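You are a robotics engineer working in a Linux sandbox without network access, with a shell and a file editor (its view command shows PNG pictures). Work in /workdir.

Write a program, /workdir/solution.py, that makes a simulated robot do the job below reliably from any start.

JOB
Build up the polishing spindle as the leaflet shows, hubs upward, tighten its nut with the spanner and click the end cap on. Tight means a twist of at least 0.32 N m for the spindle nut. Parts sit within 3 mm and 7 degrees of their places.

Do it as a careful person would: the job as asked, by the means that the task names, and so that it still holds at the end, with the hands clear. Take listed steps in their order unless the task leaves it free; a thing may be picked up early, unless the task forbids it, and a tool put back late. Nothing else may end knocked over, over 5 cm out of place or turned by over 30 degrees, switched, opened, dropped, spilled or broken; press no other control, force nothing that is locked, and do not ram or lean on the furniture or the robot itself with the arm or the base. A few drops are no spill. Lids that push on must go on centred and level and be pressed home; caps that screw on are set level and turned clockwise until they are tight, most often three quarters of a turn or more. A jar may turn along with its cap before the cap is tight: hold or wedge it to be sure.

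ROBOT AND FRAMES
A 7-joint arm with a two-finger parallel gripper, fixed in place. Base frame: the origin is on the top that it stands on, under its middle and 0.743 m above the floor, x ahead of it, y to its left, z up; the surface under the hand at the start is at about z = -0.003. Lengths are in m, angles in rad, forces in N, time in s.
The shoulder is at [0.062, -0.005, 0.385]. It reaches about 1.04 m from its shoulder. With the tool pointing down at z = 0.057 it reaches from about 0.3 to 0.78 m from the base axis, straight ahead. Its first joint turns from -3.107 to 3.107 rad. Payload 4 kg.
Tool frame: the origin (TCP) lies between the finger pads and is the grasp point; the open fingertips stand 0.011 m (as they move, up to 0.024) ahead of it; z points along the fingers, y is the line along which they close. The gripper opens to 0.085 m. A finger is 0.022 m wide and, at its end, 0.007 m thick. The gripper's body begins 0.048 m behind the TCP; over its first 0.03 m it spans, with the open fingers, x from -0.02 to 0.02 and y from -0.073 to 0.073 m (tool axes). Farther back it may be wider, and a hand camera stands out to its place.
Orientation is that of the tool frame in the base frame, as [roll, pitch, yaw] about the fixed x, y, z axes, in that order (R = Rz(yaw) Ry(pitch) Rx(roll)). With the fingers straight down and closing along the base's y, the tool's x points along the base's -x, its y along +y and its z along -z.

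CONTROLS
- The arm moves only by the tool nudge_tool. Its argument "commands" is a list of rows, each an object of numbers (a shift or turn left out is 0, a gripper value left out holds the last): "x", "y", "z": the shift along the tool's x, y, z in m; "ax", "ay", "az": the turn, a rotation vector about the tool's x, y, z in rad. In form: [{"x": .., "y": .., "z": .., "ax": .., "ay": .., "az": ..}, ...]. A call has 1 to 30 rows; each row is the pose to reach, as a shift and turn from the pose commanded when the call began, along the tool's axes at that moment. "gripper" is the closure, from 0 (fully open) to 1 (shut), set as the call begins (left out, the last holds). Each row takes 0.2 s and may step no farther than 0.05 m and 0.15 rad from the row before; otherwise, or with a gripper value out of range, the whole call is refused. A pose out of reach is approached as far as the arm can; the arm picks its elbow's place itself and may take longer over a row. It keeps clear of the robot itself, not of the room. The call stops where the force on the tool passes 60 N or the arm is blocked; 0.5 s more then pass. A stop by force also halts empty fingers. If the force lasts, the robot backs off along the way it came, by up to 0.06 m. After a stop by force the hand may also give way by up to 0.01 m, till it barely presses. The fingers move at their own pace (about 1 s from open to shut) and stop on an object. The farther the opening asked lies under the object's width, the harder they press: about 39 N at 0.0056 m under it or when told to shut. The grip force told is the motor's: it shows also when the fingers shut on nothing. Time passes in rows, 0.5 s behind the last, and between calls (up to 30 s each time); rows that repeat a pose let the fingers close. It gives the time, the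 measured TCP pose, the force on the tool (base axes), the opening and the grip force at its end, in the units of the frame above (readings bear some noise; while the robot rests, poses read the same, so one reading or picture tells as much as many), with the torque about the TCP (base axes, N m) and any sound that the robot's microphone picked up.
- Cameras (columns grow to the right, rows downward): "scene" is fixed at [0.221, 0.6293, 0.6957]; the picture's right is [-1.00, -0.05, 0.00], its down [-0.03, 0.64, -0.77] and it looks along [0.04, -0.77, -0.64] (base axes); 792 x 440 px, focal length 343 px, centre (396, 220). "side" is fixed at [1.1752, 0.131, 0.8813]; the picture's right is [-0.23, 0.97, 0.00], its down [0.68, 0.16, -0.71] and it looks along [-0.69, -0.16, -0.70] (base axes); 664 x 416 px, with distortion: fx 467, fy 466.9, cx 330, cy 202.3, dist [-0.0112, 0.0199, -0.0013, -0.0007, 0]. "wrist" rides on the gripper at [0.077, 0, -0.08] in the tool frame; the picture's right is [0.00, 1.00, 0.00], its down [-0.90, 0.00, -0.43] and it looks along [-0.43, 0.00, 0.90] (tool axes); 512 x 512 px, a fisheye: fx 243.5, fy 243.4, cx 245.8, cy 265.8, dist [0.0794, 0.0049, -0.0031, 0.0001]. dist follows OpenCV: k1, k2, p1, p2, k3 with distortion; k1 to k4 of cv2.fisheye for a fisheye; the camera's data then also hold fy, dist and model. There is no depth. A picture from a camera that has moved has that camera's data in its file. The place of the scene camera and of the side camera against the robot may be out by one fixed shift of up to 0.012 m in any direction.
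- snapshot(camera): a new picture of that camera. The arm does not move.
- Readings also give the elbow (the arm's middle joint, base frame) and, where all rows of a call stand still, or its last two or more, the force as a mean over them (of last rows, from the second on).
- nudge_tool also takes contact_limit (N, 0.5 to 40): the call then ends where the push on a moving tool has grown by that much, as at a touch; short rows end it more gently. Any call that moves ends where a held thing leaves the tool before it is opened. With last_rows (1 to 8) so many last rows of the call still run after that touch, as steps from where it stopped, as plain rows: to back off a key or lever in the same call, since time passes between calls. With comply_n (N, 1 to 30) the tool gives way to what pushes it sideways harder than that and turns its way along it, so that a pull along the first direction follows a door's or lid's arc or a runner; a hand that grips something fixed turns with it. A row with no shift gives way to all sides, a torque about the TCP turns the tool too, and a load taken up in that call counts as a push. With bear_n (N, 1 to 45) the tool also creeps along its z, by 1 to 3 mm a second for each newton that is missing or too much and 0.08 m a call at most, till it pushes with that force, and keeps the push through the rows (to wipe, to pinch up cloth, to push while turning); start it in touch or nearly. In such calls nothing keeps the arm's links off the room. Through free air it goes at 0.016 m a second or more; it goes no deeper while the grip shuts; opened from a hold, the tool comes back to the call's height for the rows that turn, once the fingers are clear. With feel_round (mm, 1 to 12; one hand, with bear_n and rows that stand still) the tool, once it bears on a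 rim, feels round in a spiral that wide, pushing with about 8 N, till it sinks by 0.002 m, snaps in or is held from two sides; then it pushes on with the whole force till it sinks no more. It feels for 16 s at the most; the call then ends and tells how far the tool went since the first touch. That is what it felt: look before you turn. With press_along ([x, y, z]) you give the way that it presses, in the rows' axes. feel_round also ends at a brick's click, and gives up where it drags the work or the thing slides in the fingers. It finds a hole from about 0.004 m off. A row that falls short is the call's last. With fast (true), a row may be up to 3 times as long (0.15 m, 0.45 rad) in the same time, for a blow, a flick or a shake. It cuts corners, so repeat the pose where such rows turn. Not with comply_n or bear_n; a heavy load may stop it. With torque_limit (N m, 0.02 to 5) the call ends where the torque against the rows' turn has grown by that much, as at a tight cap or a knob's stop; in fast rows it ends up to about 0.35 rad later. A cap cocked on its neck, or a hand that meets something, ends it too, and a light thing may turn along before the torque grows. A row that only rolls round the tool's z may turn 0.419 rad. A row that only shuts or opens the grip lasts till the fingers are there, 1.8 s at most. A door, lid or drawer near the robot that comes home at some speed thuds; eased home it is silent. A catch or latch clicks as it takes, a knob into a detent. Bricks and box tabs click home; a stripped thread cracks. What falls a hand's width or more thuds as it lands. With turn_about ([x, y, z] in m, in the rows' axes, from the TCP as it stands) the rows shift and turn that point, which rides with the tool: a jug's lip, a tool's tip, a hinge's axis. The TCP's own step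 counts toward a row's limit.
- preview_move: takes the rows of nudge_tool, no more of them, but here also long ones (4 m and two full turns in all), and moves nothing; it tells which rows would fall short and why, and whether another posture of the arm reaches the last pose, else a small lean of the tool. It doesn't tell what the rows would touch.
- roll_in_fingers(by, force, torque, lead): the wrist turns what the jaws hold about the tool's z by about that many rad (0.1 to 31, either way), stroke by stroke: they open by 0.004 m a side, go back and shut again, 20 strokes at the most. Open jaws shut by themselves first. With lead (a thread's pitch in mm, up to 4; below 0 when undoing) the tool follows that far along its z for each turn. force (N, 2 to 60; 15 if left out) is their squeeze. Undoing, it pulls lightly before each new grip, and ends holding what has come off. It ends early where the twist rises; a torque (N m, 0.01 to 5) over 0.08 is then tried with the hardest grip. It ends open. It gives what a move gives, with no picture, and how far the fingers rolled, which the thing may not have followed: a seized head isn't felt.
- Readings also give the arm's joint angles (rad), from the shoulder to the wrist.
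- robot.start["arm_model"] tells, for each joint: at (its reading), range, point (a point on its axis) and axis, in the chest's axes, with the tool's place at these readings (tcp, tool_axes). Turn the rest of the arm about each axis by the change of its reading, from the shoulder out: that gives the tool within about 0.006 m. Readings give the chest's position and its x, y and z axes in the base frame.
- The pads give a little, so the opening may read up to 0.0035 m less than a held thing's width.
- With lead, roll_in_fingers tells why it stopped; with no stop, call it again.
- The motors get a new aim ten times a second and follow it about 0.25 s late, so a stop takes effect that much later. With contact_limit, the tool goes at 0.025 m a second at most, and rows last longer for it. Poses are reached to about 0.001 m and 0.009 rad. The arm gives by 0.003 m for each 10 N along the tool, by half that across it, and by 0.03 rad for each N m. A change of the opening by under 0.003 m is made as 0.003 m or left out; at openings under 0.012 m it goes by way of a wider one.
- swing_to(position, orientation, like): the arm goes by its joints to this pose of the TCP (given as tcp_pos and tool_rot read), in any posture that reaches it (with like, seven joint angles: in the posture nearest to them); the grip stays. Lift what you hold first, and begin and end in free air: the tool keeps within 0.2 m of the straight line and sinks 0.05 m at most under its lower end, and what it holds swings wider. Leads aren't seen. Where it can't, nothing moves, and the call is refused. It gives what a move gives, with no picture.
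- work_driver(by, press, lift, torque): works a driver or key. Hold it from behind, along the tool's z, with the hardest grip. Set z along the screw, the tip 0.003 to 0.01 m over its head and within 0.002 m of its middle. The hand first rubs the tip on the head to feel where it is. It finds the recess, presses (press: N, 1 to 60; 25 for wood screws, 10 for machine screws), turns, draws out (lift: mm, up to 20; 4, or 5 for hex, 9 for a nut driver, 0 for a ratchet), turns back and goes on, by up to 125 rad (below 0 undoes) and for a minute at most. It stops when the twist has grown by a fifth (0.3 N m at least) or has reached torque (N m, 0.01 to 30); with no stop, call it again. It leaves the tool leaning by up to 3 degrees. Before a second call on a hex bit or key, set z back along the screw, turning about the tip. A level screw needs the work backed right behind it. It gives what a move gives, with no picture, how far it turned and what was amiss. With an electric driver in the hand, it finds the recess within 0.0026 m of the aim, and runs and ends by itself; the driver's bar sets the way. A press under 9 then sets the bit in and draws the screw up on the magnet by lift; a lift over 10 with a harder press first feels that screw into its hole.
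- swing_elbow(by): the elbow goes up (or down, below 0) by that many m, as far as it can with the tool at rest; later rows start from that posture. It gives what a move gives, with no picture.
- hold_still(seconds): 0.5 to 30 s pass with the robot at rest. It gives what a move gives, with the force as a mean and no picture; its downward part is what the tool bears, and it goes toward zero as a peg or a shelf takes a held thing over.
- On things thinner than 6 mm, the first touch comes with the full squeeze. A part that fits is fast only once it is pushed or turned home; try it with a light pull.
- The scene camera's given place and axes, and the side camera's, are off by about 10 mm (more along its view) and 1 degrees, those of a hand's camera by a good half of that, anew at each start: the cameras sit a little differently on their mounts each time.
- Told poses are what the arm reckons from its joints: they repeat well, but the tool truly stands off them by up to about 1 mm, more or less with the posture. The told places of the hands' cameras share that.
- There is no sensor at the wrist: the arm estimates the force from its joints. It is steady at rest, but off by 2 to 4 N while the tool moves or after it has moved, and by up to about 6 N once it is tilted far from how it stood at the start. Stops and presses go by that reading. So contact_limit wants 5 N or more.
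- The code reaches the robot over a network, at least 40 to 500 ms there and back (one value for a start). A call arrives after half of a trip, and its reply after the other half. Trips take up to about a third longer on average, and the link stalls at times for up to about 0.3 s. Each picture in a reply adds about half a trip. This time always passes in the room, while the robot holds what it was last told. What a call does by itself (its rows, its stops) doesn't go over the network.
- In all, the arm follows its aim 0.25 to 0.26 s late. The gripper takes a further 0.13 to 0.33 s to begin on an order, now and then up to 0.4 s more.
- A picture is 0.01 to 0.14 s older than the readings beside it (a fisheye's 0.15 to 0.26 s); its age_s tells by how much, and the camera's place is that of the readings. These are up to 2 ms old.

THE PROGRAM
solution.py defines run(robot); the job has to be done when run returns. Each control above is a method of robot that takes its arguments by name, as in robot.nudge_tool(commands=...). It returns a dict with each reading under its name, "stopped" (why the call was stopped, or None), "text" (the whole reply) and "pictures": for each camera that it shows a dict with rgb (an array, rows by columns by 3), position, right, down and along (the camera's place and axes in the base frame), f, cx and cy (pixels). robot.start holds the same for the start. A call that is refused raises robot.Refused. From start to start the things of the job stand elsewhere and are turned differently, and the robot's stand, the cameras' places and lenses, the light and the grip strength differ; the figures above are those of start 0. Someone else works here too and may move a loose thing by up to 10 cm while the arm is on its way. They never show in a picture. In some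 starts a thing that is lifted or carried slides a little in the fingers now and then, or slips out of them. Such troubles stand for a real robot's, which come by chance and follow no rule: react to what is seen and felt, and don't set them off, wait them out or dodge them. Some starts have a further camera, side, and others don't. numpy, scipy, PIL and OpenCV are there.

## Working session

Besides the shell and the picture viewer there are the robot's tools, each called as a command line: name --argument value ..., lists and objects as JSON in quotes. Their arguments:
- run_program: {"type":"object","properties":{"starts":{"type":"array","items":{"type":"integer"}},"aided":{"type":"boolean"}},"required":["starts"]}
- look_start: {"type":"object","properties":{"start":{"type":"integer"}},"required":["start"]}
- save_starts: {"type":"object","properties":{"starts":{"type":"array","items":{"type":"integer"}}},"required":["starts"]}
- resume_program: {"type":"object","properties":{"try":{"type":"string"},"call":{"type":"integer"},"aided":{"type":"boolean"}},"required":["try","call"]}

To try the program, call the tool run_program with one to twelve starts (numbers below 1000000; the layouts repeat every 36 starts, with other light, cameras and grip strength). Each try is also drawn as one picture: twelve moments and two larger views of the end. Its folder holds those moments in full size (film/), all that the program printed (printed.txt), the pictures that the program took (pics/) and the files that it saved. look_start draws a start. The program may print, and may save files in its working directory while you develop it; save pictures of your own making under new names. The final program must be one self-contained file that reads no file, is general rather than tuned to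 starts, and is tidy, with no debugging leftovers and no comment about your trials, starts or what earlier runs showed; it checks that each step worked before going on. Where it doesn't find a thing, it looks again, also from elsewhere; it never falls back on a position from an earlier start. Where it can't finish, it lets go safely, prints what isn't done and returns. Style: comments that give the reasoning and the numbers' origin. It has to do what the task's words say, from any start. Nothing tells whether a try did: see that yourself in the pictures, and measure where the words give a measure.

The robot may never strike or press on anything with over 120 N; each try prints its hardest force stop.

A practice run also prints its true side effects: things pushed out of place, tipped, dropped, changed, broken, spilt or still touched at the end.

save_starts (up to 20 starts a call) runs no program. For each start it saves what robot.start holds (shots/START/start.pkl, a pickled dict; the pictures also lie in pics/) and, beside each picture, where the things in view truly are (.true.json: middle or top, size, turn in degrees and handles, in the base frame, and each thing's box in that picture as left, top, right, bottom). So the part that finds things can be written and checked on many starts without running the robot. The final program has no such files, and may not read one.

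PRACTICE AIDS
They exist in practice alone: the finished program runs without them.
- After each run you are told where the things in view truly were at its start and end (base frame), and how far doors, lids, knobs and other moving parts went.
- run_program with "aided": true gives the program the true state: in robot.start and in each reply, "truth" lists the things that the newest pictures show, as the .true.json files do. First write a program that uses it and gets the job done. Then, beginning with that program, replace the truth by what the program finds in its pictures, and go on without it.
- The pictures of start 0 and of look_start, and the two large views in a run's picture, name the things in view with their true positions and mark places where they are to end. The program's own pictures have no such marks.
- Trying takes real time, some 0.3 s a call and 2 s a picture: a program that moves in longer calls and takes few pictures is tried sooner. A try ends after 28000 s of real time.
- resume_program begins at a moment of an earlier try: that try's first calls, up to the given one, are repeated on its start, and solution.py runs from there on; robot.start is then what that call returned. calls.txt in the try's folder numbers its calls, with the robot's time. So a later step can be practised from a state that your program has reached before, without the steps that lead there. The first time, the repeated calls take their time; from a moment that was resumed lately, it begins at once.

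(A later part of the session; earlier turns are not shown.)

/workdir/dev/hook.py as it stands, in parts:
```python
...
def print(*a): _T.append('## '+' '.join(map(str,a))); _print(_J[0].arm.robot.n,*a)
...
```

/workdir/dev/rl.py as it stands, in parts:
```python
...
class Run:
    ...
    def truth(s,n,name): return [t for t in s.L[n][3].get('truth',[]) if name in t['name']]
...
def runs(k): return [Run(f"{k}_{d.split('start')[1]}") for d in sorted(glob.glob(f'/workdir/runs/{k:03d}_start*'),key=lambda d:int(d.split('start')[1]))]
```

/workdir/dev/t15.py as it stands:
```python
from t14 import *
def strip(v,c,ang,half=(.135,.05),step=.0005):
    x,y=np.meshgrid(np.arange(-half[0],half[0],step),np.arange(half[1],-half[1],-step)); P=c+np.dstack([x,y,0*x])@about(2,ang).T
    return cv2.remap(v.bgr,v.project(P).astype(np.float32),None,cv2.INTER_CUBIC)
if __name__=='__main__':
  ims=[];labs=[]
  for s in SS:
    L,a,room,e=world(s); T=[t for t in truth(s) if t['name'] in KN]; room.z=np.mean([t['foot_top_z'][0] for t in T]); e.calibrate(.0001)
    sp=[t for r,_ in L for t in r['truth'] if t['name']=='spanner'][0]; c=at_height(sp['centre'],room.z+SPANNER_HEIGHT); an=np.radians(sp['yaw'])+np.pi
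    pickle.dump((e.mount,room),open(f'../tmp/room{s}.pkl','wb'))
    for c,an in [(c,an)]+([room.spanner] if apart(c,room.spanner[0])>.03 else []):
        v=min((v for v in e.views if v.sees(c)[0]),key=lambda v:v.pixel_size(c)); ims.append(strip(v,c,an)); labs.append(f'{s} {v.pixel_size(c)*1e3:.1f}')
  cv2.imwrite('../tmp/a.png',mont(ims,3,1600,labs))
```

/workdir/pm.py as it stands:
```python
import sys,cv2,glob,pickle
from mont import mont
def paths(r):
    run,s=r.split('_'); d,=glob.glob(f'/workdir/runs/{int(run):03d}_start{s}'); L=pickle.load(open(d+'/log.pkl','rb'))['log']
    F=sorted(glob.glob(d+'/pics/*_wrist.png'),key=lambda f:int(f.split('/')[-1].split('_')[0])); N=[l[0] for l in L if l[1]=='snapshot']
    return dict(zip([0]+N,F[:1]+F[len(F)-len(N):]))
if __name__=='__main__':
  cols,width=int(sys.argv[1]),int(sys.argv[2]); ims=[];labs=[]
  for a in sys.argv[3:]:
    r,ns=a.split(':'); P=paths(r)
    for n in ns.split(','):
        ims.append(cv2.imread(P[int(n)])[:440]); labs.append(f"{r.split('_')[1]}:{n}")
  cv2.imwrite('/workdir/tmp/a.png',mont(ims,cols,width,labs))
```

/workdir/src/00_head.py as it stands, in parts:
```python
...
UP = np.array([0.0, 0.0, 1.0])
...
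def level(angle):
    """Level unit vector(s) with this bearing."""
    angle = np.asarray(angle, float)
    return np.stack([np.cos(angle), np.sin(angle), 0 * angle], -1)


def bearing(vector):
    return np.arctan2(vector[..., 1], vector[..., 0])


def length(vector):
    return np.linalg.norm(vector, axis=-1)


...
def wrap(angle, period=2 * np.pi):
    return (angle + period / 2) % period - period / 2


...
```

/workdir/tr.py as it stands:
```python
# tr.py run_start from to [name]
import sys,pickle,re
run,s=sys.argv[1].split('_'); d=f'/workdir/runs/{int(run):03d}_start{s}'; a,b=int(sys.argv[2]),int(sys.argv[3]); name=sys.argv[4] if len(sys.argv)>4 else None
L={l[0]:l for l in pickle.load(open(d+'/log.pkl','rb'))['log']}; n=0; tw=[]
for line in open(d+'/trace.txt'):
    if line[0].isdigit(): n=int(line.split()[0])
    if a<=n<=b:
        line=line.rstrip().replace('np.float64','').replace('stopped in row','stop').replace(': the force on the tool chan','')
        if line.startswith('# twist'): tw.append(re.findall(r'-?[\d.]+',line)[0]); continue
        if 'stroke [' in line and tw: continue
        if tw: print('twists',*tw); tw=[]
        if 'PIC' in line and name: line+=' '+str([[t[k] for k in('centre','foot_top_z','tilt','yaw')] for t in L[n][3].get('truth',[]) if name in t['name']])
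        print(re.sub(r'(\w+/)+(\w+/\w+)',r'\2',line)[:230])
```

```bash
cd /workdir; cat src/25_find.py; cat dev/ed.py; cat dev/hook.py | head -80
```

```text
# ---------------------------------------------------------------- finding things in pictures

def outline_of(kind, angle, toward):
    """A part's edges about the middle of its top, for a camera that lies in direction toward."""
    if kind is NUT:
        return joined(hexagon(kind.radius, angle), circle(0.006, 18))
    if kind is CAP:
        # Its dome has no edge: what shows is the near half of its foot and the far shoulder.
        points, tangents = circle(0.0107)
        return points - np.outer(np.where(points @ toward > 0, kind.height, 0.0045), UP), tangents
    return joined(circle(kind.radius), circle(BORE, 24))


def match_part(view, kind, top, reach):
    """The best match of a part whose top is expected at top, and the part's angle."""
    def attempt(angle):
        return view.match(top, outline_of(kind, angle, view.place - top), reach), angle

    if kind is not NUT:
        return attempt(0.0)
    return max(map(attempt, np.radians(np.arange(0, 60, 10))), key=lambda found: found[0].share)


def quality(match):
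    """Near 1 for an outline that is there at the right size."""
    return match.share * np.exp(-0.5 * ((match.size - 1) / 0.12) ** 2)


def match_seated_nut(view, top):
    """The best match of the nut on the spindle, seen aslant, and the bearing of one of its flats."""
    toward = view.place - top

    def outline(angle):
        points, tangents = joined(hexagon(NUT.radius, angle), circle(0.006, 18))
        shown = points @ toward > -0.75 * length(points) * length(toward[:2])      # the tip hides the rest
        foot, along = hexagon(NUT.radius, angle)
        near = np.cross(along, UP) @ toward > 0.15 * length(toward)
        return joined((points[shown], tangents[shown]), (foot[near] - NUT.height * UP, along[near]))

    angles = np.radians(np.arange(0, 60, 2))
    matches = [view.match(top, outline(angle), 0.002) for angle in angles]
    shares = np.array([match.share for match in matches])
    return max(matches, key=quality), np.angle(np.sum((shares - shares.min()) ** 4 * np.exp(6j * angles))) / 6


def peaks(score, least, spacing, most):
    """Rows and columns of the highest local maxima."""
    top = (score >= cv2.dilate(score, np.ones((spacing | 1, spacing | 1)))) & (score > least)
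    return np.argwhere(top)[np.argsort(-score[top])[:most]]


def find_parts(view, z):
    """Loose parts on a bench at height z: the right colour, wood round it, the right outline."""
    height = view.place[2] - z
    step = max(height / 200, 0.001)
    uv = view.project(grid(view.place, 1.2 * height + 0.04, step, z + 0.014))
    wood, clear = pixels(view.wood, uv), pixels(view.clear, uv)
    found = []
    for kind in KINDS:
        like = pixels(view.likeness(kind.tint), uv)
        score = (ring_mean(like, -step if kind is CAP else BORE + 0.0005, kind.radius, step)
                 - ring_mean(like, kind.radius + 0.005, kind.radius + 0.010, step))
        if kind is NUT:
            score -= 0.4 * ring_mean(like, -step, 0.003, step)
        score *= np.minimum(ring_mean(wood, kind.rim + 0.005, kind.rim + 0.012, step) / 0.5, 1) * (clear > 0.5)
        for row, column in peaks(score, 0.25, int(2 * kind.rim / step), 8):
            top = view.on_level(uv[row, column], z + kind.height)
            match, angle = match_part(view, kind, top, 0.008)
            fit = quality(match)
            if fit > 0.36:
                place = at_height(view.on_level(match.pixel, top[2]), z)
                found.append(Part(kind, place, angle, fit * score[row, column] ** 0.5, view.pixel_size(top)))
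    return best_of_each_place(found)


def best_of_each_place(parts):
    kept = []
    for part in sorted(parts, key=lambda part: -part.score):
        if all(apart(part.place, other.place) > max(part.kind.rim, other.kind.rim) for other in kept):
            kept.append(part)
    return kept


def plan_view(views, image_of, cells):
    """What the views show at the cells, the sharper ones counting for more; 0 where none sees."""
    total, weights = 0, 0.012 ** -2
    for view in views:
        uv = view.project(cells)
        weight = pixels(view.clear, uv) / view.pixel_size(cells) ** 2
        total, weights = total + weight * pixels(image_of(view), uv), weights + weight
    return np.float32(total / weights)


def box_mean(image, along, across, angle, step):
    """Mean of a top view over a turned rectangle, given by its spans, about each point."""
    cells = grid((0, 0), np.hypot(np.abs(along).max(), np.abs(across).max()) + step, step, 0) @ about(2, angle)
    kernel = 1.0
    for axis, (low, high) in enumerate((along, across)):
        kernel = kernel * np.clip(np.minimum(cells[..., axis] - low, high - cells[..., axis]) / step + 0.5, 0, 1)
    return cv2.filter2D(image, -1, kernel / kernel.sum())


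def find_bench(views, z):
    """The four sides (outward normal, offset) of the rectangle round the wood and the stand."""
    cells = grid((0.3, 0), 1.3, 0.01, z)
    seen = ndimage.binary_opening(plan_view(views, lambda v: v.wood, cells) > 0.45, iterations=2)
    if not seen.any():
        return []
    labels, _ = ndimage.label(seen | (apart(cells, (0, 0)) < 0.25))       # the stand hides the wood round it
    wood = cells[seen & (labels == np.bincount(labels[seen]).argmax())]
    # Turned the right way, the rectangle has the most wood close along its sides.
    out = wood @ level(np.radians(np.arange(360))).T
    angle = np.radians(((out > out.max(0) - 0.025).sum(0) ** 2).reshape(4, 90).sum(0).argmax())
    points = np.vstack([wood, circle(0.1)[0] + [0.04, 0, 0]])
    return [(normal, (points @ normal).max()) for normal in level(angle + np.arange(4) * np.pi / 2)]


def find_board(views, spots):
    """The leaflet: white all over, with no white round it. spots are places for its lower edge."""
    # Closing wipes the print out. Paper is about 2.5 times as bright as the wood.
    papers = [(np.clip(cv2.morphologyEx(view.tint[..., 0], cv2.MORPH_CLOSE, np.ones((7, 7))) * 3 - 1.1, 0, 1) - 0.3)
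              * view.clear for view in views]

    def on_board(across, up):
        return np.column_stack([up * BOARD_TOP * BOARD_LEAN, across * BOARD_HALF, up * BOARD_TOP])

    def best(edges, backs, margin):
        """The best of these poses, judged at points that lie a share margin inside and outside its rim."""
        ticks = np.linspace(margin - 1, 1 - margin, 5)
        inside = on_board(np.tile(ticks, 3), np.repeat([0.06, 0.5, 0.94], 5))
        outside = np.vstack([on_board(np.repeat([-1, 1], 3) * (1 + margin), np.tile([0.1, 0.5, 0.9], 2)),
                             on_board(ticks, np.full(5, 1.08)), on_board(ticks, np.zeros(5)) - [0.02, 0, 0]])
        points, signs = np.vstack([inside, outside]), np.repeat([1.0, -0.7], [len(inside), len(outside)])
        scores = [sum(pixels(paper, view.project(edges[:, None] + points @ about(2, back).T)) @ signs
                      for view, paper in zip(views, papers)) for back in backs]
        row, column = np.unravel_index(np.argmax(scores), (len(backs), len(edges)))
        return edges[column], backs[row], np.max(scores)

    edge, back, score = best(spots, np.radians(np.arange(0, 360, 12)), 0.09)
    # A shift along its length costs little score, so the wide search is made more than once.
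    for step, margin in [(0.012, 0.09)] * 2 + [(0.004, 0.05), (0.002, 0.03)]:
        edge, back, score = best(grid(edge, 4.1 * step, step, edge[2]).reshape(-1, 3), back + 4 * step * np.arange(-4, 5), margin)
        edge, back, score = best(edge + np.outer(step * np.arange(-25, 26), level(back + np.pi / 2)), [back], margin)
    return (edge, back) if score > 7 else None


def find_plate(views, cells, step):
    """Middle and angle of the spindle's green plate."""
    green = plan_view(views, lambda v: v.likeness(PLATE_TINT, (0.3, 0.06, 0.08)), cells + PLATE_TOP * UP)
    wood = plan_view(views, lambda v: v.wood, cells)
    score = ring_mean(green, 0.03, 0.052, step) * ring_mean(wood, 0.08, 0.1, step)
    if score.max() < 0.15:
        return None
    middle = cells[np.unravel_index(score.argmax(), score.shape)]
    offsets = cells - middle
    corners = green * (np.abs(length(offsets) - 0.066) < 0.01)
    return middle, np.angle(-np.sum(corners * np.exp(4j * bearing(offsets)))) / 4


def find_spanner(view, z):
    """The spanner with its handle at height z, or None. Its steel mirrors any colour, so this goes
    by edges: a ring from which two long edges run off, with wood on both sides."""
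    height = view.place[2] - z
    step = max(height / 240, 0.001)
    uv = view.project(grid(view.place, 1.3 * height + 0.06, step, z))
    edges = pixels(vote(np.hypot(length(view.slope_u), length(view.slope_v))), uv)
    rings = ((ring_mean(edges, 0.009, 0.015, step) - ring_mean(edges, 0.02, 0.027, step))
             * np.clip(ring_mean(pixels(view.wood, uv), 0.02, 0.03, step) / 0.5, 0.45, 1) * pixels(view.clear, uv))
    found = [spanner_at(view, view.on_level(uv[row, column], z + RING_TOP))
             for row, column in peaks(rings, 0.05, int(0.03 / step), 25)]
    return max((spanner for spanner in found if spanner.score > 0.24), key=lambda spanner: spanner.score, default=None)


def spanner_at(view, top):
    """The spanner that fits best with the top of its ring near a point."""
    wall = max(RING_WALL, 2.8 * length(top - view.place) / view.focal[0])     # blur makes it 2.8 pixels at least
    match = view.match(top, joined(circle(RING_RADIUS + wall / 2), circle(RING_RADIUS - wall / 2)), 0.005)
    ring = view.on_level(match.pixel, top[2]) - RING_TOP * UP

    ways, x = np.radians(np.arange(0, 360, 0.25)), np.linspace(-0.04, 0.075, 20)
    along, across = level(ways)[:, None], level(ways + np.pi / 2)[:, None]
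    spine, sides = ring + (x - RING)[:, None] * along, []
    for out in (across, -across):
        points = spine + np.interp(x, *HANDLE)[:, None] * out
        uv = view.project(points)
        tangent = view.project(points + 1e-4 * along) - uv
        edge = view.edge(uv, tangent[..., ::-1] * [1, -1] / length(tangent)[..., None])
        wood = pixels(view.wood, view.project(points + 0.012 * out))
        sides.append(vote(edge).mean(1) * np.minimum(wood.mean(1) / 0.6, 1))
    handle = ndimage.gaussian_filter1d(np.sqrt(sides[0] * sides[1]), 1.5, mode="wrap")
    way = ways[handle.argmax()]
    return Spanner(ring - RING * level(way), way, quality(match) * (handle.max() - np.median(handle)))


def handle_outline(way):
    """The edges of the middle of the spanner's handle."""
    points = [(x, side * np.interp(x, *HANDLE), 0) for x in np.linspace(-0.035, 0.035, 16) for side in (1, -1)]
    return points @ about(2, way).T, np.tile(level(way), (len(points), 1))


def head_outline():
    """The upper edges of the spanner's open end, about the nut's place, with x out of the slot."""
    corners = [[-0.0035, 0, 0] + 0.02 * level(np.radians(np.linspace(40, 130, 15))),
               np.linspace([-0.005, SLOT_HALF, 0], [0.011, SLOT_HALF, 0], 9),
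               np.linspace([-0.011, 0.002, 0], [-0.0075, 0.008, 0], 5)]
    points = np.vstack([(line[1:] + line[:-1]) / 2 for line in corners]) + JAW_HALF * UP
    tangents = np.vstack([np.diff(line, axis=0) for line in corners])
    return joined((points, tangents), (points * [1, -1, 1], tangents * [1, -1, 1]))


def sub(f,a,b):
    import glob
    f,=glob.glob('/workdir/src/%s*'%f); s=open(f).read(); assert s.count(a)==1,(f,a,s.count(a)); open(f,'w').write(s.replace(a,b))


# ======== development hook
import pickle,sys,time,traceback
np.set_printoptions(suppress=True,precision=4,linewidth=250)
_T=[]; _L=[]; _J=[]
def _f(x,n=1,k=1): return '['+' '.join('%.*f'%(n,v*k) for v in np.ravel(x))+']'
class Proxy:
    def __init__(s,r): s.r=r; s.start=r.start; s.Refused=r.Refused; s.n=0; s.truth=None
    def __getattr__(s,name):
        def f(**k):
            st=[fr.name for fr in traceback.extract_stack()[:-1] if fr.name not in('w','call','through','line','<lambda>','persist','run','_run','<module>','main','_run_code','_run_module_as_main')][-4:]
            r=getattr(s.r,name)(**k); s.n+=1; s.truth=r.get('truth') if name=='snapshot' else s.truth
            _L.append((s.n,name,st,{a:b for a,b in r.items() if a!='pictures'},k))
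            if name=='swing_to' and not r['stopped'] and np.abs(np.array(k['like'])-r['joint angles']).max()>.15: _T.append(f"# OTHER POSTURE {_f(k['like'],2)} {r['joint angles']}")
            if name=='snapshot': _T.append(f"{s.n} PIC {'/'.join(st)}")
            elif name!='hold_still':
                ex=[l[:90] for l in r['text'].split('\n') if l.startswith('heard') or 'out of reach' in l or l.startswith('fingers rolled')]
                _T.append(f"{s.n} {r['t']:.0f} {'/'.join(st)} {_f(r['tcp_pos'],1,1e3)} F{_f(r['wrist_force'],0)} o{r['opening']*1e3:.1f} {(r['stopped'] or '')[:45]} {' '.join(ex)}")
            return r
        return f
def _wrap(cls,name,show):
    g=getattr(cls,name)
    def w(self,*a,**k):
        t=time.time(); r=g(self,*a,**k)
        try: _T.append(f'# {name} '+str(show(self,r,*a)))
        except Exception as e: _T.append(f'# {name} ?? {e!r}')
        return r
    setattr(cls,name,w)
def _tr(o,name,near):
    T=[t for t in (o.arm.robot.truth or []) if t['name']==name]
    return min(T,key=lambda t:length(np.array(t['centre'])-near)) if T else None
def _carry(f,r,*a):
    t=_tr(f,f.held.kind.name,f.underside)
    return f"{f.held.kind.name} off{_f(f.held.offset,1,1e3)}"+(f" err{_f(f.underside-at_height(t['centre'],t['foot_top_z'][0]),1,1e3)} tilt {t['tilt']}" if t else '')
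def _sp(s,r,*a):
    t=_tr(s,'spanner',s.arm.place); m=s.arm.place+s.arm.axes@s.middle; ax=s.arm.axes@s.axes
    return f"slot{_f((s.slot-s.gripped[0])@s.axes,1,1e3)} side {s.side} pitch {np.degrees(np.arcsin(ax[2,0])):.1f} yaw {np.degrees(bearing(-ax[:,0])):.1f} "+(f"true yaw {t['yaw']} tilt {t['tilt']} dc{_f((t['centre']-m)@ax,1,1e3)} ft{_f(t['foot_top_z']-m[2],1,1e3)}" if t else '')
def _cal(e,r,*a):
    pickle.dump((e.mount,e.room),open('room.pkl','wb')) if 0 else pickle.dump(_state(),open('room.pkl','wb'))
    return f"{_f(e.mount,1,1e3)} sp{_f(e.room.spindle,1,1e3)} parts {len(e.room.parts)} {e.room.spanner}"
def _state():
    j=_J[0]; r=j.room
    return dict(n=j.arm.robot.n,mount=j.eyes.mount.copy(),joints=j.arm.joints,parts=[(p.kind.name,p.place,p.angle,p.score,p.grain) for p in r.parts],stack=[k.name for k in r.stack],spanner=r.spanner and tuple(r.spanner),rest=r.rest and tuple(r.rest),**{k:getattr(r,k) for k in('z','spindle','plate_angle','board','walls','edges')})
_S=[]
_wrap(Eyes,'calibrate',_cal)
_wrap(Eyes,'top_of_stack',lambda e,r,v,k:(k.name,r))
_wrap(Eyes,'find_spanner',lambda e,r:e.room.spanner)
_wrap(Fitter,'carry',_carry)
_wrap(Fitter,'pick',lambda f,r,p,l:f"{p.kind.name} at{_f(p.place,0,1e3)} off{_f(f.held.offset,1,1e3)} lean {f.held.lean}")
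_wrap(Fitter,'lower_onto_spindle',lambda f,r,seat:f"{f.held.kind.name} {_f(f.underside-at_height(f.room.spindle,seat),1,1e3)} sp{_f(f.room.spindle,1,1e3)}")
_wrap(Tightener,'face_nut',lambda s,r:f"{(np.degrees(s.corner)+30)%60:.1f} {(_tr(s,'spindle nut',s.nut_top) or {}).get('yaw',0)%60} {_f((s.nut_top-s.room.spindle)@about(2,s.corner),1,1e3)} pull {r}")
_wrap(Tightener,'see_nut',lambda s,r,*a:f"{(np.degrees(s.corner)+30)%60:.1f} {(_tr(s,'spindle nut',s.nut_top) or {}).get('yaw',0)%60}")
_wrap(Tightener,'follow_slot',_sp)
_wrap(Tightener,'twist',lambda s,r:(round(r,2),s.arm.reply['ft_torque'][2]))
_wrap(Job,'persist',lambda j,r,st:(_S.append(_state()),st.name,r,j.arm.robot.n)[1:])
_wrap(Job,'__init__',lambda j,r,*a:_J.append(j))
_print=print
def print(*a): _T.append('## '+' '.join(map(str,a))); _print(_J[0].arm.robot.n,*a)
_run=run
def run(robot):
    try: _run(Proxy(robot))
    finally:
        open('trace.txt','w').write('\n'.join(_T)+'\n'); pickle.dump(dict(log=_L,states=_S,start={k:v for k,v in robot.start.items() if k!='pictures'}),open('log.pkl','wb'))
```

```bash
cd /workdir; cat dev/rl.py; grep -n "engage\|face_nut \|follow_slot slot\|twist\|stroke" runs/040_start34/trace.txt | cut -c1-170 | head -120
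```

```text
from t15 import *
from pm import paths
class Run:
    def __init__(s,r):
        run,n=r.split('_'); s.dir=f'/workdir/runs/{int(run):03d}_start{n}'; s.P=paths(r); D=pickle.load(open(s.dir+'/log.pkl','rb')); s.L={l[0]:l for l in D['log']}; s.S=D['states']; s.start=D['start']; s.mount=s.S[-1]['mount']; s.z=s.S[-1]['z']; s.name=r
    def view(s,n): return mkview(pic(s.P[n]),s.mount)
    def truth(s,n,name): return [t for t in s.L[n][3].get('truth',[]) if name in t['name']]
    def pics(s,tag): return [n for n,l in s.L.items() if l[1]=='snapshot' and tag in '/'.join(l[2])]
    def room(s,k):
        st=s.S[k]; r=Room(Kinematics(s.start))
        for a in ('z','spindle','plate_angle','board','walls','edges'): setattr(r,a,st[a])
        r.parts=[Part(KN[p[0]],*p[1:]) for p in st['parts']]; r.stack=[KN[k] for k in st['stack']]; r.spanner=st['spanner'] and Spanner(*st['spanner'][:2],*[1]*(len(Spanner._fields)-2)); r.rest=Spanner(*st['rest']) if st.get('rest') else r.spanner; return r
def runs(k): return [Run(f"{k}_{d.split('start')[1]}") for d in sorted(glob.glob(f'/workdir/runs/{k:03d}_start*'),key=lambda d:int(d.split('start')[1]))]
381:357 826 run_nut_down/roll_nut [299.1 362.6 243.2] F[2 -0 1] o29.2 the twist at the wrist rose to the torque ask fingers rolled: 2.985
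382:358 841 run_nut_down/roll_nut [299.3 362.4 243.0] F[1 1 2] o29.2 the twist at the wrist rose to the torque ask fingers rolled: 0.541
383:359 863 run_nut_down/roll_nut [299.2 362.6 243.3] F[1 -1 1] o29.2 the twist at the wrist rose to the torque ask fingers rolled: 0.157
384:360 876 run_nut_down/roll_nut [299.1 362.6 243.2] F[1 0 1] o29.2 the twist at the wrist rose to the torque ask fingers rolled: 0.454
411:388 PIC stroke/face_nut/follow_slot/picture
412:# follow_slot slot[-94.2 -4.0 -0.5] side 1 pitch -0.1 yaw 163.6 true yaw 165.0 tilt 2 dc[1.2 -1.3 0.8] ft[-6.2 6.8]
413:389 934 tighten/stroke/face_nut [441.6 339.5 257.7] F[-0 0 -0] o18.4  
414:391 PIC stroke/face_nut/follow_slot/picture
415:# follow_slot slot[-94.2 -4.0 -1.0] side 1 pitch -0.1 yaw 163.3 true yaw 165.0 tilt 2 dc[1.2 -1.7 0.6] ft[-6.4 7.6]
418:394 PIC stroke/face_nut/follow_slot/picture
419:# follow_slot slot[-94.5 -4.1 -0.3] side 1 pitch 0.2 yaw 179.5 true yaw -179.0 tilt 2 dc[1.1 -1.1 0.4] ft[-6.6 7.4]
420:395 941 tighten/stroke/face_nut [442.3 377.7 256.6] F[-1 -1 -1] o18.4  
421:397 PIC stroke/face_nut/follow_slot/picture
422:# follow_slot slot[-94.3 -4.0 -0.5] side 1 pitch 0.1 yaw 179.6 true yaw -179.0 tilt 2 dc[1.0 -1.8 0.9] ft[-6.1 6.9]
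424:# face_nut 40.4 41.0 [1.4 0.6 234.0] pull 0.7
425:398 945 tighten/stroke/engage [422.1 401.8 245.4] F[-1 -2 -0] o18.4  
426:399 952 tighten/stroke/engage [413.7 355.1 247.2] F[10 -0 -0] o18.4  
427:400 955 tighten/stroke/engage [412.8 355.3 248.4] F[18 0 -1] o18.4  
428:# twist (np.float64(-0.04), -0.22)
429:401 956 tighten/stroke [412.3 352.4 248.4] F[18 0 -0] o18.4  
430:# twist (np.float64(0.08), -0.08)
431:# twist (np.float64(0.08), -0.08)
432:402 958 tighten/stroke [412.0 349.8 248.3] F[18 0 -1] o18.4  
433:# twist (np.float64(0.15), -0.12)
434:# twist (np.float64(0.15), -0.12)
435:403 959 tighten/stroke [412.0 348.0 247.7] F[18 1 -1] o18.4  
436:# twist (np.float64(0.43), 0.04)
437:# twist (np.float64(0.43), 0.04)
438:404 960 tighten/stroke [411.5 345.6 247.5] F[18 1 -0] o18.4  
439:# twist (np.float64(0.24), -0.14)
440:# twist (np.float64(0.24), -0.14)
441:405 962 tighten/stroke [411.1 343.3 247.7] F[18 0 -0] o18.4  
442:# twist (np.float64(0.19), -0.16)
443:# twist (np.float64(0.19), -0.16)
444:406 963 tighten/stroke [410.7 341.3 247.8] F[18 -1 -1] o18.4  
445:# twist (np.float64(0.11), -0.17)
446:# twist (np.float64(0.11), -0.17)
447:407 964 tighten/stroke [410.3 339.3 247.5] F[16 -2 -0] o18.4  
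448:# twist (np.float64(-0.17), -0.34)
449:# twist (np.float64(-0.17), -0.34)
450:408 966 tighten/stroke [409.8 337.0 247.7] F[17 -1 -0] o18.4  
451:# twist (np.float64(-0.07), -0.34)
452:# twist (np.float64(-0.07), -0.34)
453:409 967 tighten/stroke [409.2 335.1 247.6] F[16 -2 1] o18.4  
454:# twist (np.float64(-0.0), -0.19)
455:# twist (np.float64(-0.0), -0.19)
456:410 968 tighten/stroke [408.8 332.7 247.8] F[16 -2 0] o18.4  
457:# twist (np.float64(-0.15), -0.33)
458:# twist (np.float64(-0.15), -0.33)
459:411 970 tighten/stroke [408.0 330.7 247.8] F[14 -4 -1] o18.4  
460:# twist (np.float64(-0.37), -0.4)
461:# twist (np.float64(-0.37), -0.4)
462:412 971 tighten/stroke [407.4 328.8 247.5] F[15 -4 -0] o18.4  
463:# twist (np.float64(-0.35), -0.44)
464:# twist (np.float64(-0.35), -0.44)
465:413 972 tighten/stroke [406.7 326.5 247.3] F[15 -4 -0] o18.4  
466:# twist (np.float64(-0.26), -0.33)
467:# twist (np.float64(-0.26), -0.33)
468:414 974 tighten/stroke [406.1 324.5 247.1] F[14 -5 -0] o18.4  
469:# twist (np.float64(-0.15), -0.17)
470:# twist (np.float64(-0.15), -0.17)
471:415 975 tighten/stroke [405.1 322.7 247.0] F[14 -4 0] o18.4  
472:# twist (np.float64(-0.15), -0.2)
473:# twist (np.float64(-0.15), -0.2)
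474:416 976 tighten/stroke [404.4 320.6 246.9] F[14 -6 0] o18.4  
475:# twist (np.float64(-0.26), -0.21)
476:# twist (np.float64(-0.26), -0.21)
477:417 978 tighten/stroke [403.7 318.9 246.6] F[14 -6 1] o18.4  
478:# twist (np.float64(-0.19), -0.1)
479:# twist (np.float64(-0.19), -0.1)
480:418 979 tighten/stroke [402.5 316.1 246.4] F[14 -6 0] o18.4  
481:# twist (np.float64(-0.17), -0.19)
482:# twist (np.float64(-0.17), -0.19)
483:419 980 tighten/stroke [401.6 314.3 246.5] F[13 -5 -1] o18.4  
484:# twist (np.float64(-0.15), -0.18)
485:# twist (np.float64(-0.15), -0.18)
486:420 982 tighten/stroke [400.7 312.6 245.9] F[12 -6 0] o18.4  
487:# twist (np.float64(0.11), 0.09)
488:# twist (np.float64(0.11), 0.09)
489:421 983 tighten/stroke [399.6 310.6 246.0] F[14 -5 0] o18.4  
490:# twist (np.float64(0.19), 0.04)
491:# twist (np.float64(0.19), 0.04)
492:422 984 tighten/stroke [398.6 308.4 245.8] F[14 -5 -0] o18.4  
493:# twist (np.float64(0.18), -0.02)
494:# twist (np.float64(0.18), -0.02)
495:423 986 tighten/stroke [397.6 306.7 246.4] F[13 -5 -1] o18.4  
496:# twist (np.float64(-0.1), -0.33)
497:# twist (np.float64(-0.1), -0.33)
498:424 987 tighten/stroke [396.6 305.1 245.8] F[14 -5 -1] o18.4  
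499:# twist (np.float64(0.05), -0.21)
500:# twist (np.float64(0.05), -0.21)
501:425 988 tighten/stroke [395.4 303.0 246.1] F[13 -7 -1] o18.4  
502:# twist (np.float64(0.17), 0.07)
503:# twist (np.float64(0.17), 0.07)
504:426 990 tighten/stroke [394.4 301.6 246.0] F[11 -8 -1] o18.4  
505:# twist (np.float64(-0.23), -0.17)
506:# twist (np.float64(-0.23), -0.17)
507:427 991 tighten/stroke [392.9 299.4 245.8] F[11 -8 -2] o18.4  
508:# twist (np.float64(-0.18), -0.16)
509:# twist (np.float64(-0.18), -0.16)
510:428 992 tighten/stroke [391.7 297.9 245.4] F[12 -8 0] o18.4  
511:# twist (np.float64(0.04), 0.08)
512:# twist (np.float64(0.04), 0.08)
513:429 994 tighten/stroke [390.1 296.0 245.8] F[13 -8 -1] o18.4  
514:# twist (np.float64(0.1), 0.01)
515:# twist (np.float64(0.1), 0.01)
516:430 995 tighten/stroke [389.4 294.4 245.6] F[12 -10 0] o18.4  
517:# twist (np.float64(-0.05), 0.0)
518:# twist (np.float64(-0.05), 0.0)
519:431 996 tighten/stroke [387.7 292.5 245.5] F[12 -10 0] o18.4  
520:# twist (np.float64(-0.07), -0.09)
521:# twist (np.float64(-0.07), -0.09)
522:432 998 tighten/stroke [386.4 290.9 245.1] F[12 -10 0] o18.4  
523:# twist (np.float64(-0.18), -0.11)
524:# twist (np.float64(-0.18), -0.11)
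525:433 999 tighten/stroke [385.0 289.5 245.3] F[12 -10 1] o18.4  
526:# twist (np.float64(-0.04), 0.01)
527:# twist (np.float64(-0.04), 0.01)
528:434 1000 tighten/stroke [383.5 287.9 245.2] F[12 -10 -0] o18.4  
529:# twist (np.float64(0.11), 0.1)
```

```bash
cd /workdir/dev; cat > t70.py <<'E'
from rl import *
import sys
for k in map(int,sys.argv[1:]):
  for r in runs(k):
    ns=sorted(r.L); i=0
    eng=[n for n in ns if r.L[n][2][-1]=='engage']
    groups=[]
    for n in eng:
        if groups and n==groups[-1][-1]+1: groups[-1].append(n)
        else: groups.append([n])
    for g in groups:
        a,b=r.L[g[0]][3],r.L[g[-1]][3]
        sp=r.S[-1]['spindle']
        out=np.array(b['tcp_pos'])-sp; out[2]=0; d=length(out); out/=d; side=np.cross(UP,out)
        dF=np.array(b['wrist_force'])-a['wrist_force']
        n=g[-1]+1; tw=[]
        while n in r.L and r.L[n][2][-1]=='stroke':
            x=r.L[n][3]; F=np.array(x.get('mean force',x['wrist_force'])); tw.append(np.cross(np.array(x['tcp_pos'])-sp,F)[2]+x['ft_torque'][2]); n+=1
        def nut(rng):
            for m in rng:
                if m in r.L and r.L[m][1]=='snapshot' and r.truth(m,'spindle nut'): return r.truth(m,'spindle nut')[0]['yaw']
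            return np.nan
        y0,y1=nut(range(g[0],0,-1)),nut(range(n,ns[-1]))
        print(f"{r.name:6} {g[0]} n{len(g)} stop={(b['stopped'] or '')[:12]:12} d={d*1e3:.1f} dF=[{dF@out:5.1f} {dF@side:5.1f} {dF[2]:5.1f}] steps {len(tw):2} twmax {max(tw,default=0):.2f} nut {wrap(np.radians(y1-y0))*57.3:.0f}")
E
python t70.py 35 37 40
```

```text
35_12  353 n3 stop=             d=112.8 dF=[ 13.9   3.1  -1.4] steps 39 twmax -0.05 nut -3
35_12  401 n3 stop=             d=101.7 dF=[ -0.9   0.4  -1.8] steps 26 twmax 0.75 nut -22
35_13  415 n3 stop=             d=101.8 dF=[  1.4   3.8  -1.0] steps 25 twmax 1.12 nut -23
35_15  380 n3 stop=             d=102.1 dF=[ -2.3   0.5  -1.2] steps 28 twmax 1.50 nut -23
35_16  373 n3 stop=             d=100.5 dF=[ -3.4  -1.2  -1.6] steps 25 twmax 0.89 nut -23
35_18  391 n3 stop=             d=100.9 dF=[  0.9  -0.2   1.1] steps 27 twmax 1.77 nut -23
35_20  368 n3 stop=             d=113.9 dF=[ 22.1   4.8  -0.7] steps 39 twmax 0.06 nut -65
35_20  416 n3 stop=             d=100.9 dF=[  1.0   1.9   1.0] steps 39 twmax 0.23 nut -39
35_20  464 n3 stop=             d=100.7 dF=[  0.0   0.6   0.8] steps 39 twmax 0.45 nut -42
35_20  512 n3 stop=             d=100.0 dF=[ -1.1   1.9   0.8] steps 23 twmax 1.60 nut -17
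35_21  365 n3 stop=             d=100.9 dF=[  1.3   0.9  -0.2] steps 22 twmax 1.55 nut -22
35_23  434 n3 stop=             d=101.2 dF=[ -0.8   0.2  -1.5] steps 24 twmax 1.54 nut -23
35_24  378 n3 stop=             d=110.1 dF=[ -1.5  -5.1  -3.2] steps 25 twmax 0.65 nut -21
35_25  382 n3 stop=             d=103.1 dF=[ -0.5  -0.2   2.5] steps 24 twmax 1.31 nut -22
37_3   390 n3 stop=             d=103.2 dF=[  0.4   0.6   1.6] steps 33 twmax 1.71 nut -23
37_19  403 n3 stop=             d=122.5 dF=[ 19.5  -0.6  -2.2] steps 25 twmax 0.50 nut -46
37_19  457 n3 stop=             d=120.2 dF=[ 22.6   1.1  -2.6] steps 37 twmax 0.75 nut -54
37_19  512 n3 stop=             d=117.0 dF=[ 22.6  -0.5  -0.3] steps 15 twmax 0.74 nut -39
37_19  592 n3 stop=             d=118.9 dF=[ 18.6   0.2  -1.3] steps 37 twmax 0.84 nut -66
37_19  649 n3 stop=             d=117.5 dF=[ 16.9   0.2   2.6] steps 25 twmax 0.66 nut -47
37_19  692 n3 stop=             d=103.9 dF=[  0.6  -2.6  -1.3] steps 15 twmax 0.34 nut -10
37_19  718 n3 stop=             d=105.8 dF=[ -1.9   1.0  -2.0] steps 37 twmax 1.10 nut -40
37_19  767 n3 stop=             d=104.2 dF=[ -1.0  -2.5  -2.0] steps 15 twmax 0.65 nut -8
37_19  791 n3 stop=             d=105.0 dF=[ -0.6  -0.0   0.3] steps 15 twmax 0.36 nut -6
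37_19  815 n3 stop=             d=104.7 dF=[ -1.0  -0.1  -1.7] steps 15 twmax 0.56 nut -8
37_19  841 n3 stop=             d=105.1 dF=[ -0.0  -1.9  -0.2] steps 37 twmax 0.64 nut -37
37_19  915 n3 stop=             d=118.0 dF=[ 20.9   2.2   1.1] steps 15 twmax 0.31 nut -33
37_19  947 n3 stop=             d=108.1 dF=[  1.1  -1.0  -1.2] steps 15 twmax 0.90 nut -17
37_22  425 n3 stop=             d=97.9 dF=[ -1.2   1.6  -1.6] steps 27 twmax 2.04 nut -23
37_26  444 n3 stop=             d=103.8 dF=[  1.1   0.3   0.5] steps 28 twmax 1.36 nut -22
37_27  369 n3 stop=             d=103.3 dF=[ -2.2   1.5  -0.5] steps 26 twmax 1.91 nut -23
37_28  375 n3 stop=             d=99.9 dF=[  1.6  -0.1   1.6] steps 27 twmax 1.66 nut -23
37_29  371 n3 stop=             d=106.7 dF=[ -0.6   2.2  -3.0] steps 35 twmax 2.19 nut -27
37_30  424 n3 stop=             d=99.8 dF=[ -0.2  -2.1   3.0] steps 27 twmax 1.76 nut -22
37_31  370 n3 stop=             d=103.0 dF=[ -3.7   2.8  -2.9] steps 29 twmax 2.23 nut -22
37_32  390 n3 stop=             d=102.9 dF=[  0.5  -0.8  -0.1] steps 31 twmax 1.39 nut -22
37_33  403 n3 stop=             d=100.4 dF=[  1.2  -1.6   0.3] steps 27 twmax 1.62 nut -23
40_1   363 n3 stop=             d=103.7 dF=[  0.3  -1.5   1.5] steps 26 twmax 1.74 nut -24
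40_5   466 n3 stop=             d=113.5 dF=[  0.6  -2.4   0.1] steps 27 twmax 1.27 nut -23
40_9   422 n3 stop=             d=101.2 dF=[  0.1  -2.3  -1.3] steps 26 twmax 1.58 nut -23
40_11  379 n3 stop=             d=115.3 dF=[  0.5   0.7   0.9] steps 27 twmax 2.25 nut -22
40_19  468 n3 stop=             d=108.7 dF=[ -0.1   2.9  -1.8] steps 25 twmax 2.47 nut -23
40_22  398 n3 stop=             d=101.0 dF=[  0.7  -1.0  -1.1] steps 28 twmax 1.71 nut -23
40_23  392 n3 stop=             d=112.9 dF=[ -1.6  -0.1   0.3] steps 24 twmax 1.43 nut -21
40_26  428 n3 stop=             d=105.5 dF=[ -0.5   0.1  -1.7] steps 25 twmax 1.50 nut -22
40_32  368 n3 stop=             d=101.0 dF=[  0.1  -0.5   1.8] steps 29 twmax 1.51 nut -23
40_34  398 n3 stop=             d=113.7 dF=[ 19.5   3.6  -0.8] steps 37 twmax 0.44 nut -63
40_34  450 n3 stop=             d=112.2 dF=[ 17.9   1.5   0.5] steps 37 twmax 0.31 nut -61
40_34  502 n3 stop=             d=111.2 dF=[ 18.5   3.2  -1.2] steps 37 twmax 0.26 nut -63
40_34  554 n3 stop=             d=97.8 dF=[ -0.3   0.0  -0.8] steps 37 twmax 0.13 nut -38
40_34  600 n3 stop=             d=97.9 dF=[ -1.3   0.2   1.5] steps 37 twmax 0.51 nut -37
40_34  646 n3 stop=             d=98.9 dF=[ -0.8  -0.7   0.6] steps 16 twmax 1.58 nut -8
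40_35  455 n3 stop=             d=97.5 dF=[  1.2   0.5  -1.7] steps 32 twmax 2.20 nut -23
```

```bash
cd /workdir; python tr.py 40_19 488 515 | cut -c1-190
```

```text
488 1181 tighten/stroke [478.0 -137.4 248.9] F[6 -4 -1] o18.0
twists 0.78 0.78 0.91 0.91 1.68 1.68 1.88 1.88 2.47 2.47
# persist ('tighten the nut', True, 495)
497 PIC follow_slot/picture
# follow_slot slot[-87.9 -3.8 -9.1] side 1 pitch 0.2 yaw 52.3 true yaw 53.0 tilt 14 dc[-31.1 -1.7 -3.0] ft[-37.1 31.9]
498 1199 swing/swing_toward [420.9 -166.6 310.2] F[3 2 -0] o17.7
499 1203 swing/swing_toward [520.7 -237.1 370.4] F[2 -0 0] o17.7
500 1206 swing/swing_toward [459.7 -218.9 348.1] F[0 -2 -1] o17.7
501 1209 swing/swing_toward [352.1 -145.1 310.3] F[1 -2 0] o17.7
502 1215 swing/swing_toward [318.1 -134.2 196.9] F[-1 -1 -2] o17.7
503 1218 put_away/lay_down [317.3 -134.2 57.3] F[-0 -2 -3] o17.7
504 1221 put_away/lay_down [277.5 -133.9 57.9] F[1 -1 -0] o17.7
505 1223 put_away/lay_down [277.4 -134.1 35.8] F[-0 -2 2] o17.7 stop 8g
506 1225 lay_down/jaws [277.4 -134.1 35.8] F[-0 -2 2] o36.0
507 1227 lay_down/shift [277.1 -134.2 56.1] F[0 -2 -3] o36.0
508 1228 lay_down/shift [278.8 -103.7 81.5] F[-1 -3 0] o36.0
509 1230 look/jaws [277.8 -104.5 82.2] F[-0 -2 -0] o85.3
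510 1234 swing/swing_toward [331.9 8.8 148.4] F[0 -2 -2] o85.3
512 PIC look/picture
# find_spanner Spanner(middle=array([ 0.2748, -0.1654,  0.0028]), way=(1.562069680534925), score=(0.32709444650083197))
## Trying to put the spanner back: it does not lie on its rest.
513 1242 swing/swing_toward [341.4 -250.3 63.9] F[0 1 0] o85.3
514 1245 swing/swing_toward [349.4 -300.8 104.4] F[0 0 -0] o85.3
515 1250 swing/swing_toward [247.9 -219.1 202.1] F[3 -1 0] o85.3
```

```bash
cd /workdir; grep -v "^# twist" runs/040_start19/trace.txt | sed -n '/^465 /,/^497 /p' | cut -c1-150; python tr.py 40_19 515 535 | cut -c1-190
```

```text
465 1140 tighten/stroke/face_nut [515.4 -197.3 260.6] F[3 1 -0] o18.0  
467 PIC stroke/face_nut/follow_slot/picture
# follow_slot slot[-95.7 -4.1 -4.9] side 1 pitch -0.0 yaw 74.2 true yaw 75.0 tilt 1 dc[1.0 -1.3 1.9] ft[-4.1 7.9]
# see_nut 58.3 3.0
# face_nut 58.3 3.0 [-0.3 -0.6 234.0] pull 0.45
468 1144 tighten/stroke/engage [552.4 -185.1 249.1] F[1 1 0] o18.0  
469 1151 tighten/stroke/engage [509.6 -160.0 248.9] F[3 1 -1] o18.0  
470 1155 tighten/stroke/engage [512.1 -153.8 248.7] F[4 0 -2] o18.0  
471 1156 tighten/stroke [509.6 -152.9 248.5] F[3 -0 -1] o18.0  
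472 1158 tighten/stroke [507.9 -152.1 248.6] F[3 -0 -1] o18.0  
473 1159 tighten/stroke [506.0 -151.3 248.6] F[4 -0 -1] o18.0  
474 1161 tighten/stroke [504.1 -150.8 248.7] F[6 -2 -1] o18.0  
475 1162 tighten/stroke [502.3 -150.1 248.5] F[9 -2 -1] o18.0  
476 1164 tighten/stroke [500.3 -149.3 248.9] F[8 -2 -2] o18.0  
477 1165 tighten/stroke [498.4 -148.7 248.7] F[8 -2 -1] o18.0  
478 1166 tighten/stroke [496.1 -147.5 248.5] F[8 -2 -1] o18.0  
479 1168 tighten/stroke [494.5 -147.0 248.7] F[9 -1 -2] o18.0  
480 1170 tighten/stroke [492.9 -146.2 248.6] F[9 -3 -1] o18.0  
481 1171 tighten/stroke [490.7 -145.0 248.5] F[9 -1 -1] o18.0  
482 1172 tighten/stroke [488.7 -144.1 248.5] F[8 -0 -2] o18.0  
483 1174 tighten/stroke [487.1 -143.2 248.5] F[9 -1 -2] o18.0  
484 1175 tighten/stroke [484.9 -142.0 248.9] F[8 -2 -1] o18.0  
485 1177 tighten/stroke [483.5 -141.4 248.5] F[8 -2 -0] o18.0  
486 1178 tighten/stroke [481.8 -140.0 248.7] F[8 -2 -0] o18.0  
487 1180 tighten/stroke [480.0 -138.8 248.7] F[6 -2 1] o18.0  
488 1181 tighten/stroke [478.0 -137.4 248.9] F[6 -4 -1] o18.0  
489 1183 tighten/stroke [476.9 -136.8 248.6] F[6 -4 0] o18.0  
490 1184 tighten/stroke [476.4 -136.5 248.8] F[12 -6 -1] o18.4  
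491 1186 tighten/stroke [476.1 -136.3 249.0] F[13 -7 -1] o18.4  
492 1187 tighten/stroke [475.9 -136.1 249.3] F[18 -9 -3] o18.7  
493 1188 tighten/stroke [476.4 -136.7 249.5] F[9 -5 -2] o18.4  
494 1190 tighten/stroke [471.7 -143.9 249.8] F[20 19 -1] o18.0  
495 1194 tighten/stroke [454.8 -177.0 308.7] F[3 -1 -1] o17.7  
# persist ('tighten the nut', True, 495)
497 PIC put_away/follow_slot/picture
515 1250 swing/swing_toward [247.9 -219.1 202.1] F[3 -1 0] o85.3
517 PIC look/picture
# find_spanner Spanner(middle=array([ 0.2765, -0.1598,  0.0028]), way=(1.557706357404939), score=(0.46808296700489427))
# persist ('put the spanner back', True, 517)
518 1256 swing/swing_toward [266.5 -218.9 202.4] F[2 0 -1] o85.3
520 PIC look/picture
# find_spanner Spanner(middle=array([ 0.2764, -0.1602,  0.0028]), way=(1.562069680534925), score=(0.4743383987936144))
521 1262 slide/jaws [266.3 -218.8 202.4] F[1 0 -1] o36.0
522 1267 swing/swing_toward [488.0 -407.7 162.7] F[2 0 1] o36.0
523 1272 swing/swing_toward [333.3 -175.2 77.9] F[0 -0 0] o36.0
525 PIC check_place/picture
526 1275 return_rest/slide [323.1 -176.1 51.5] F[0 -1 0] o36.0
527 1278 return_rest/slide [314.0 -176.3 25.1] F[2 -0 -0] o36.0
528 1280 slide/jaws [313.8 -176.2 25.1] F[2 -0 0] o11.9
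529 1285 slide/shift [215.2 -150.2 27.1] F[2 0 -0] o11.9
530 1286 slide/jaws [215.6 -150.1 27.0] F[0 0 0] o36.0
531 1288 slide/shift [235.0 -149.9 79.8] F[-1 -1 -3] o36.0
# persist ("put the spanner's rest back", True, 531)
532 1290 look/jaws [234.9 -149.7 80.0] F[-1 -1 -2] o85.3
533 1294 swing/swing_toward [283.9 86.9 148.9] F[-1 -2 -0] o85.3
535 PIC look/picture
```

```bash
cd /workdir/dev; cat > t71.py <<'E'
from rl import *
import sys
for k in map(int,sys.argv[1:]):
  for r in runs(k):
    ns=[n for n in sorted(r.L) if r.L[n][2][-1]=='stroke']
    if not ns: continue
    n=ns[-1]; g=[]
    while r.L[n][2][-1]=='stroke': g.insert(0,n); n-=1
    sp=r.S[-1]['spindle']; X=[r.L[m][3] for m in [n]+g]
    ang=[bearing(np.array(x['tcp_pos'])-sp) for x in X]
    yaw=[bearing(Rotation.from_euler('xyz',x['tool_rot']).as_matrix()[:,1]) for x in X]
    tw=[np.cross(np.array(x['tcp_pos'])-sp,x['wrist_force'])[2]+x['ft_torque'][2] for x in X]
    steps=len(g)-3
    lag=wrap(ang[steps]-ang[0]+0.02*steps); lag2=wrap(yaw[steps]-yaw[0]+0.02*steps)
    out=level(ang[-2])
    print(f"{r.name:6} lag {lag:.3f} {lag2:.3f} rise {tw[steps]-tw[0]:.2f} after ease {tw[steps+1]-tw[0]:.2f} Foff {(np.array(X[-2]['wrist_force'])-X[0]['wrist_force'])@out:.1f} moved {(np.array(X[-2]['tcp_pos'])-X[-3]['tcp_pos'])@out*1e3:.1f}")
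E
python t71.py 37 40
```

```text
37_3   lag 0.044 0.011 rise 1.76 after ease 0.23 Foff 3.1 moved 25.4
37_19  lag -0.001 -0.009 rise 0.02 after ease -0.20 Foff -2.7 moved 25.8
37_22  lag 0.047 0.007 rise 1.56 after ease 0.57 Foff -1.5 moved 25.5
37_26  lag 0.046 -0.010 rise 1.58 after ease 0.59 Foff -2.1 moved 25.5
37_27  lag 0.033 0.007 rise 2.14 after ease 0.44 Foff 0.5 moved 24.6
37_28  lag 0.027 0.003 rise 1.36 after ease -0.13 Foff -1.5 moved 25.4
37_29  lag 0.037 -0.006 rise 1.97 after ease 0.09 Foff 3.0 moved 25.9
37_30  lag 0.032 0.002 rise 2.15 after ease 0.66 Foff -1.1 moved 26.1
37_31  lag 0.065 0.002 rise 1.66 after ease 0.26 Foff 1.8 moved 25.1
37_32  lag 0.036 -0.004 rise 1.64 after ease 0.44 Foff -1.5 moved 25.3
37_33  lag 0.041 0.005 rise 2.06 after ease 0.26 Foff -2.0 moved 25.2
40_1   lag 0.047 0.011 rise 2.13 after ease 0.60 Foff -2.7 moved 26.1
40_5   lag 0.017 0.002 rise 1.63 after ease 0.44 Foff -0.9 moved 24.9
40_9   lag 0.029 -0.005 rise 1.94 after ease 0.44 Foff 1.1 moved 25.4
40_11  lag 0.045 0.005 rise 2.13 after ease 0.55 Foff -0.8 moved 23.8
40_19  lag 0.066 -0.002 rise 1.89 after ease 0.50 Foff -24.3 moved 8.6
40_22  lag 0.032 0.006 rise 1.66 after ease 0.11 Foff -1.0 moved 24.9
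40_23  lag 0.020 0.000 rise 1.95 after ease 0.29 Foff -0.3 moved 26.3
40_26  lag 0.040 0.003 rise 1.69 after ease 0.26 Foff -1.5 moved 25.0
40_32  lag 0.050 0.009 rise 1.80 after ease 0.58 Foff -2.4 moved 24.7
40_34  lag 0.042 0.008 rise 1.99 after ease 0.87 Foff 0.6 moved 25.3
40_35  lag 0.046 0.001 rise 1.39 after ease 0.12 Foff -17.4 moved 17.5
```

```bash
cd /workdir; grep -v "^# twist" runs/040_start35/trace.txt | sed -n '/^452 /,/^497 /p' | cut -c1-150 | awk 'NR<10 || NR>30'
```

```text
452 952 tighten/stroke/face_nut [493.4 16.5 262.7] F[2 0 -2] o17.9  
454 PIC stroke/face_nut/follow_slot/picture
# follow_slot slot[-92.5 -4.0 -3.5] side -1 pitch 0.2 yaw 78.6 true yaw 83.0 tilt 179 dc[1.6 9.7 2.4] ft[-5.6 9.4]
# see_nut 32.5 33.0
# face_nut 32.5 33.0 [0.7 -0.4 234.0] pull 0.7
455 956 tighten/stroke/engage [536.8 27.9 250.7] F[4 -0 -3] o17.9  
456 962 tighten/stroke/engage [507.5 49.0 250.9] F[3 -2 -3] o18.4  
457 966 tighten/stroke/engage [513.1 55.0 250.6] F[4 -2 -5] o17.9  
458 967 tighten/stroke [510.6 55.4 250.7] F[5 -1 -3] o17.9  
480 992 tighten/stroke [472.4 70.6 252.0] F[8 -2 -3] o17.9  
481 993 tighten/stroke [471.0 71.6 251.9] F[8 -2 -3] o17.9  
482 995 tighten/stroke [469.5 72.7 252.2] F[9 -2 -4] o17.9  
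483 996 tighten/stroke [467.4 74.1 252.1] F[11 -2 -4] o17.9  
484 997 tighten/stroke [466.0 75.1 252.4] F[8 -3 -5] o17.9  
485 998 tighten/stroke [465.8 75.3 252.6] F[10 -4 -6] o18.4  
486 999 tighten/stroke [465.9 75.7 252.9] F[13 -5 -5] o18.4  
487 1000 tighten/stroke [466.0 75.0 252.6] F[6 -3 -1] o17.9  
488 1002 tighten/stroke [454.9 61.5 255.7] F[26 3 -5] o17.9  
489 1003 tighten/stroke [437.3 59.5 265.1] F[2 -0 -1] o0.0 stopped in row 4: the held thing left the too 
## Trying to tighten the nut: it slipped out of the fingers.
490 1005 recover/sweep/look/jaws [437.6 59.3 265.0] F[1 -0 -1] o84.8  
491 1008 look/travel/swing/swing_toward [430.2 0.1 201.2] F[2 2 -0] o84.8  
493 PIC recover/sweep/look/picture
# persist ('tighten the nut', True, 493)
494 1011 look/travel/swing/swing_toward [416.7 3.3 200.7] F[3 0 1] o84.8  
496 PIC find_spanner/sweep/look/picture
497 1024 look/travel/swing/swing_toward [392.6 98.4 310.0] F[4 -2 -1] o84.8  
```

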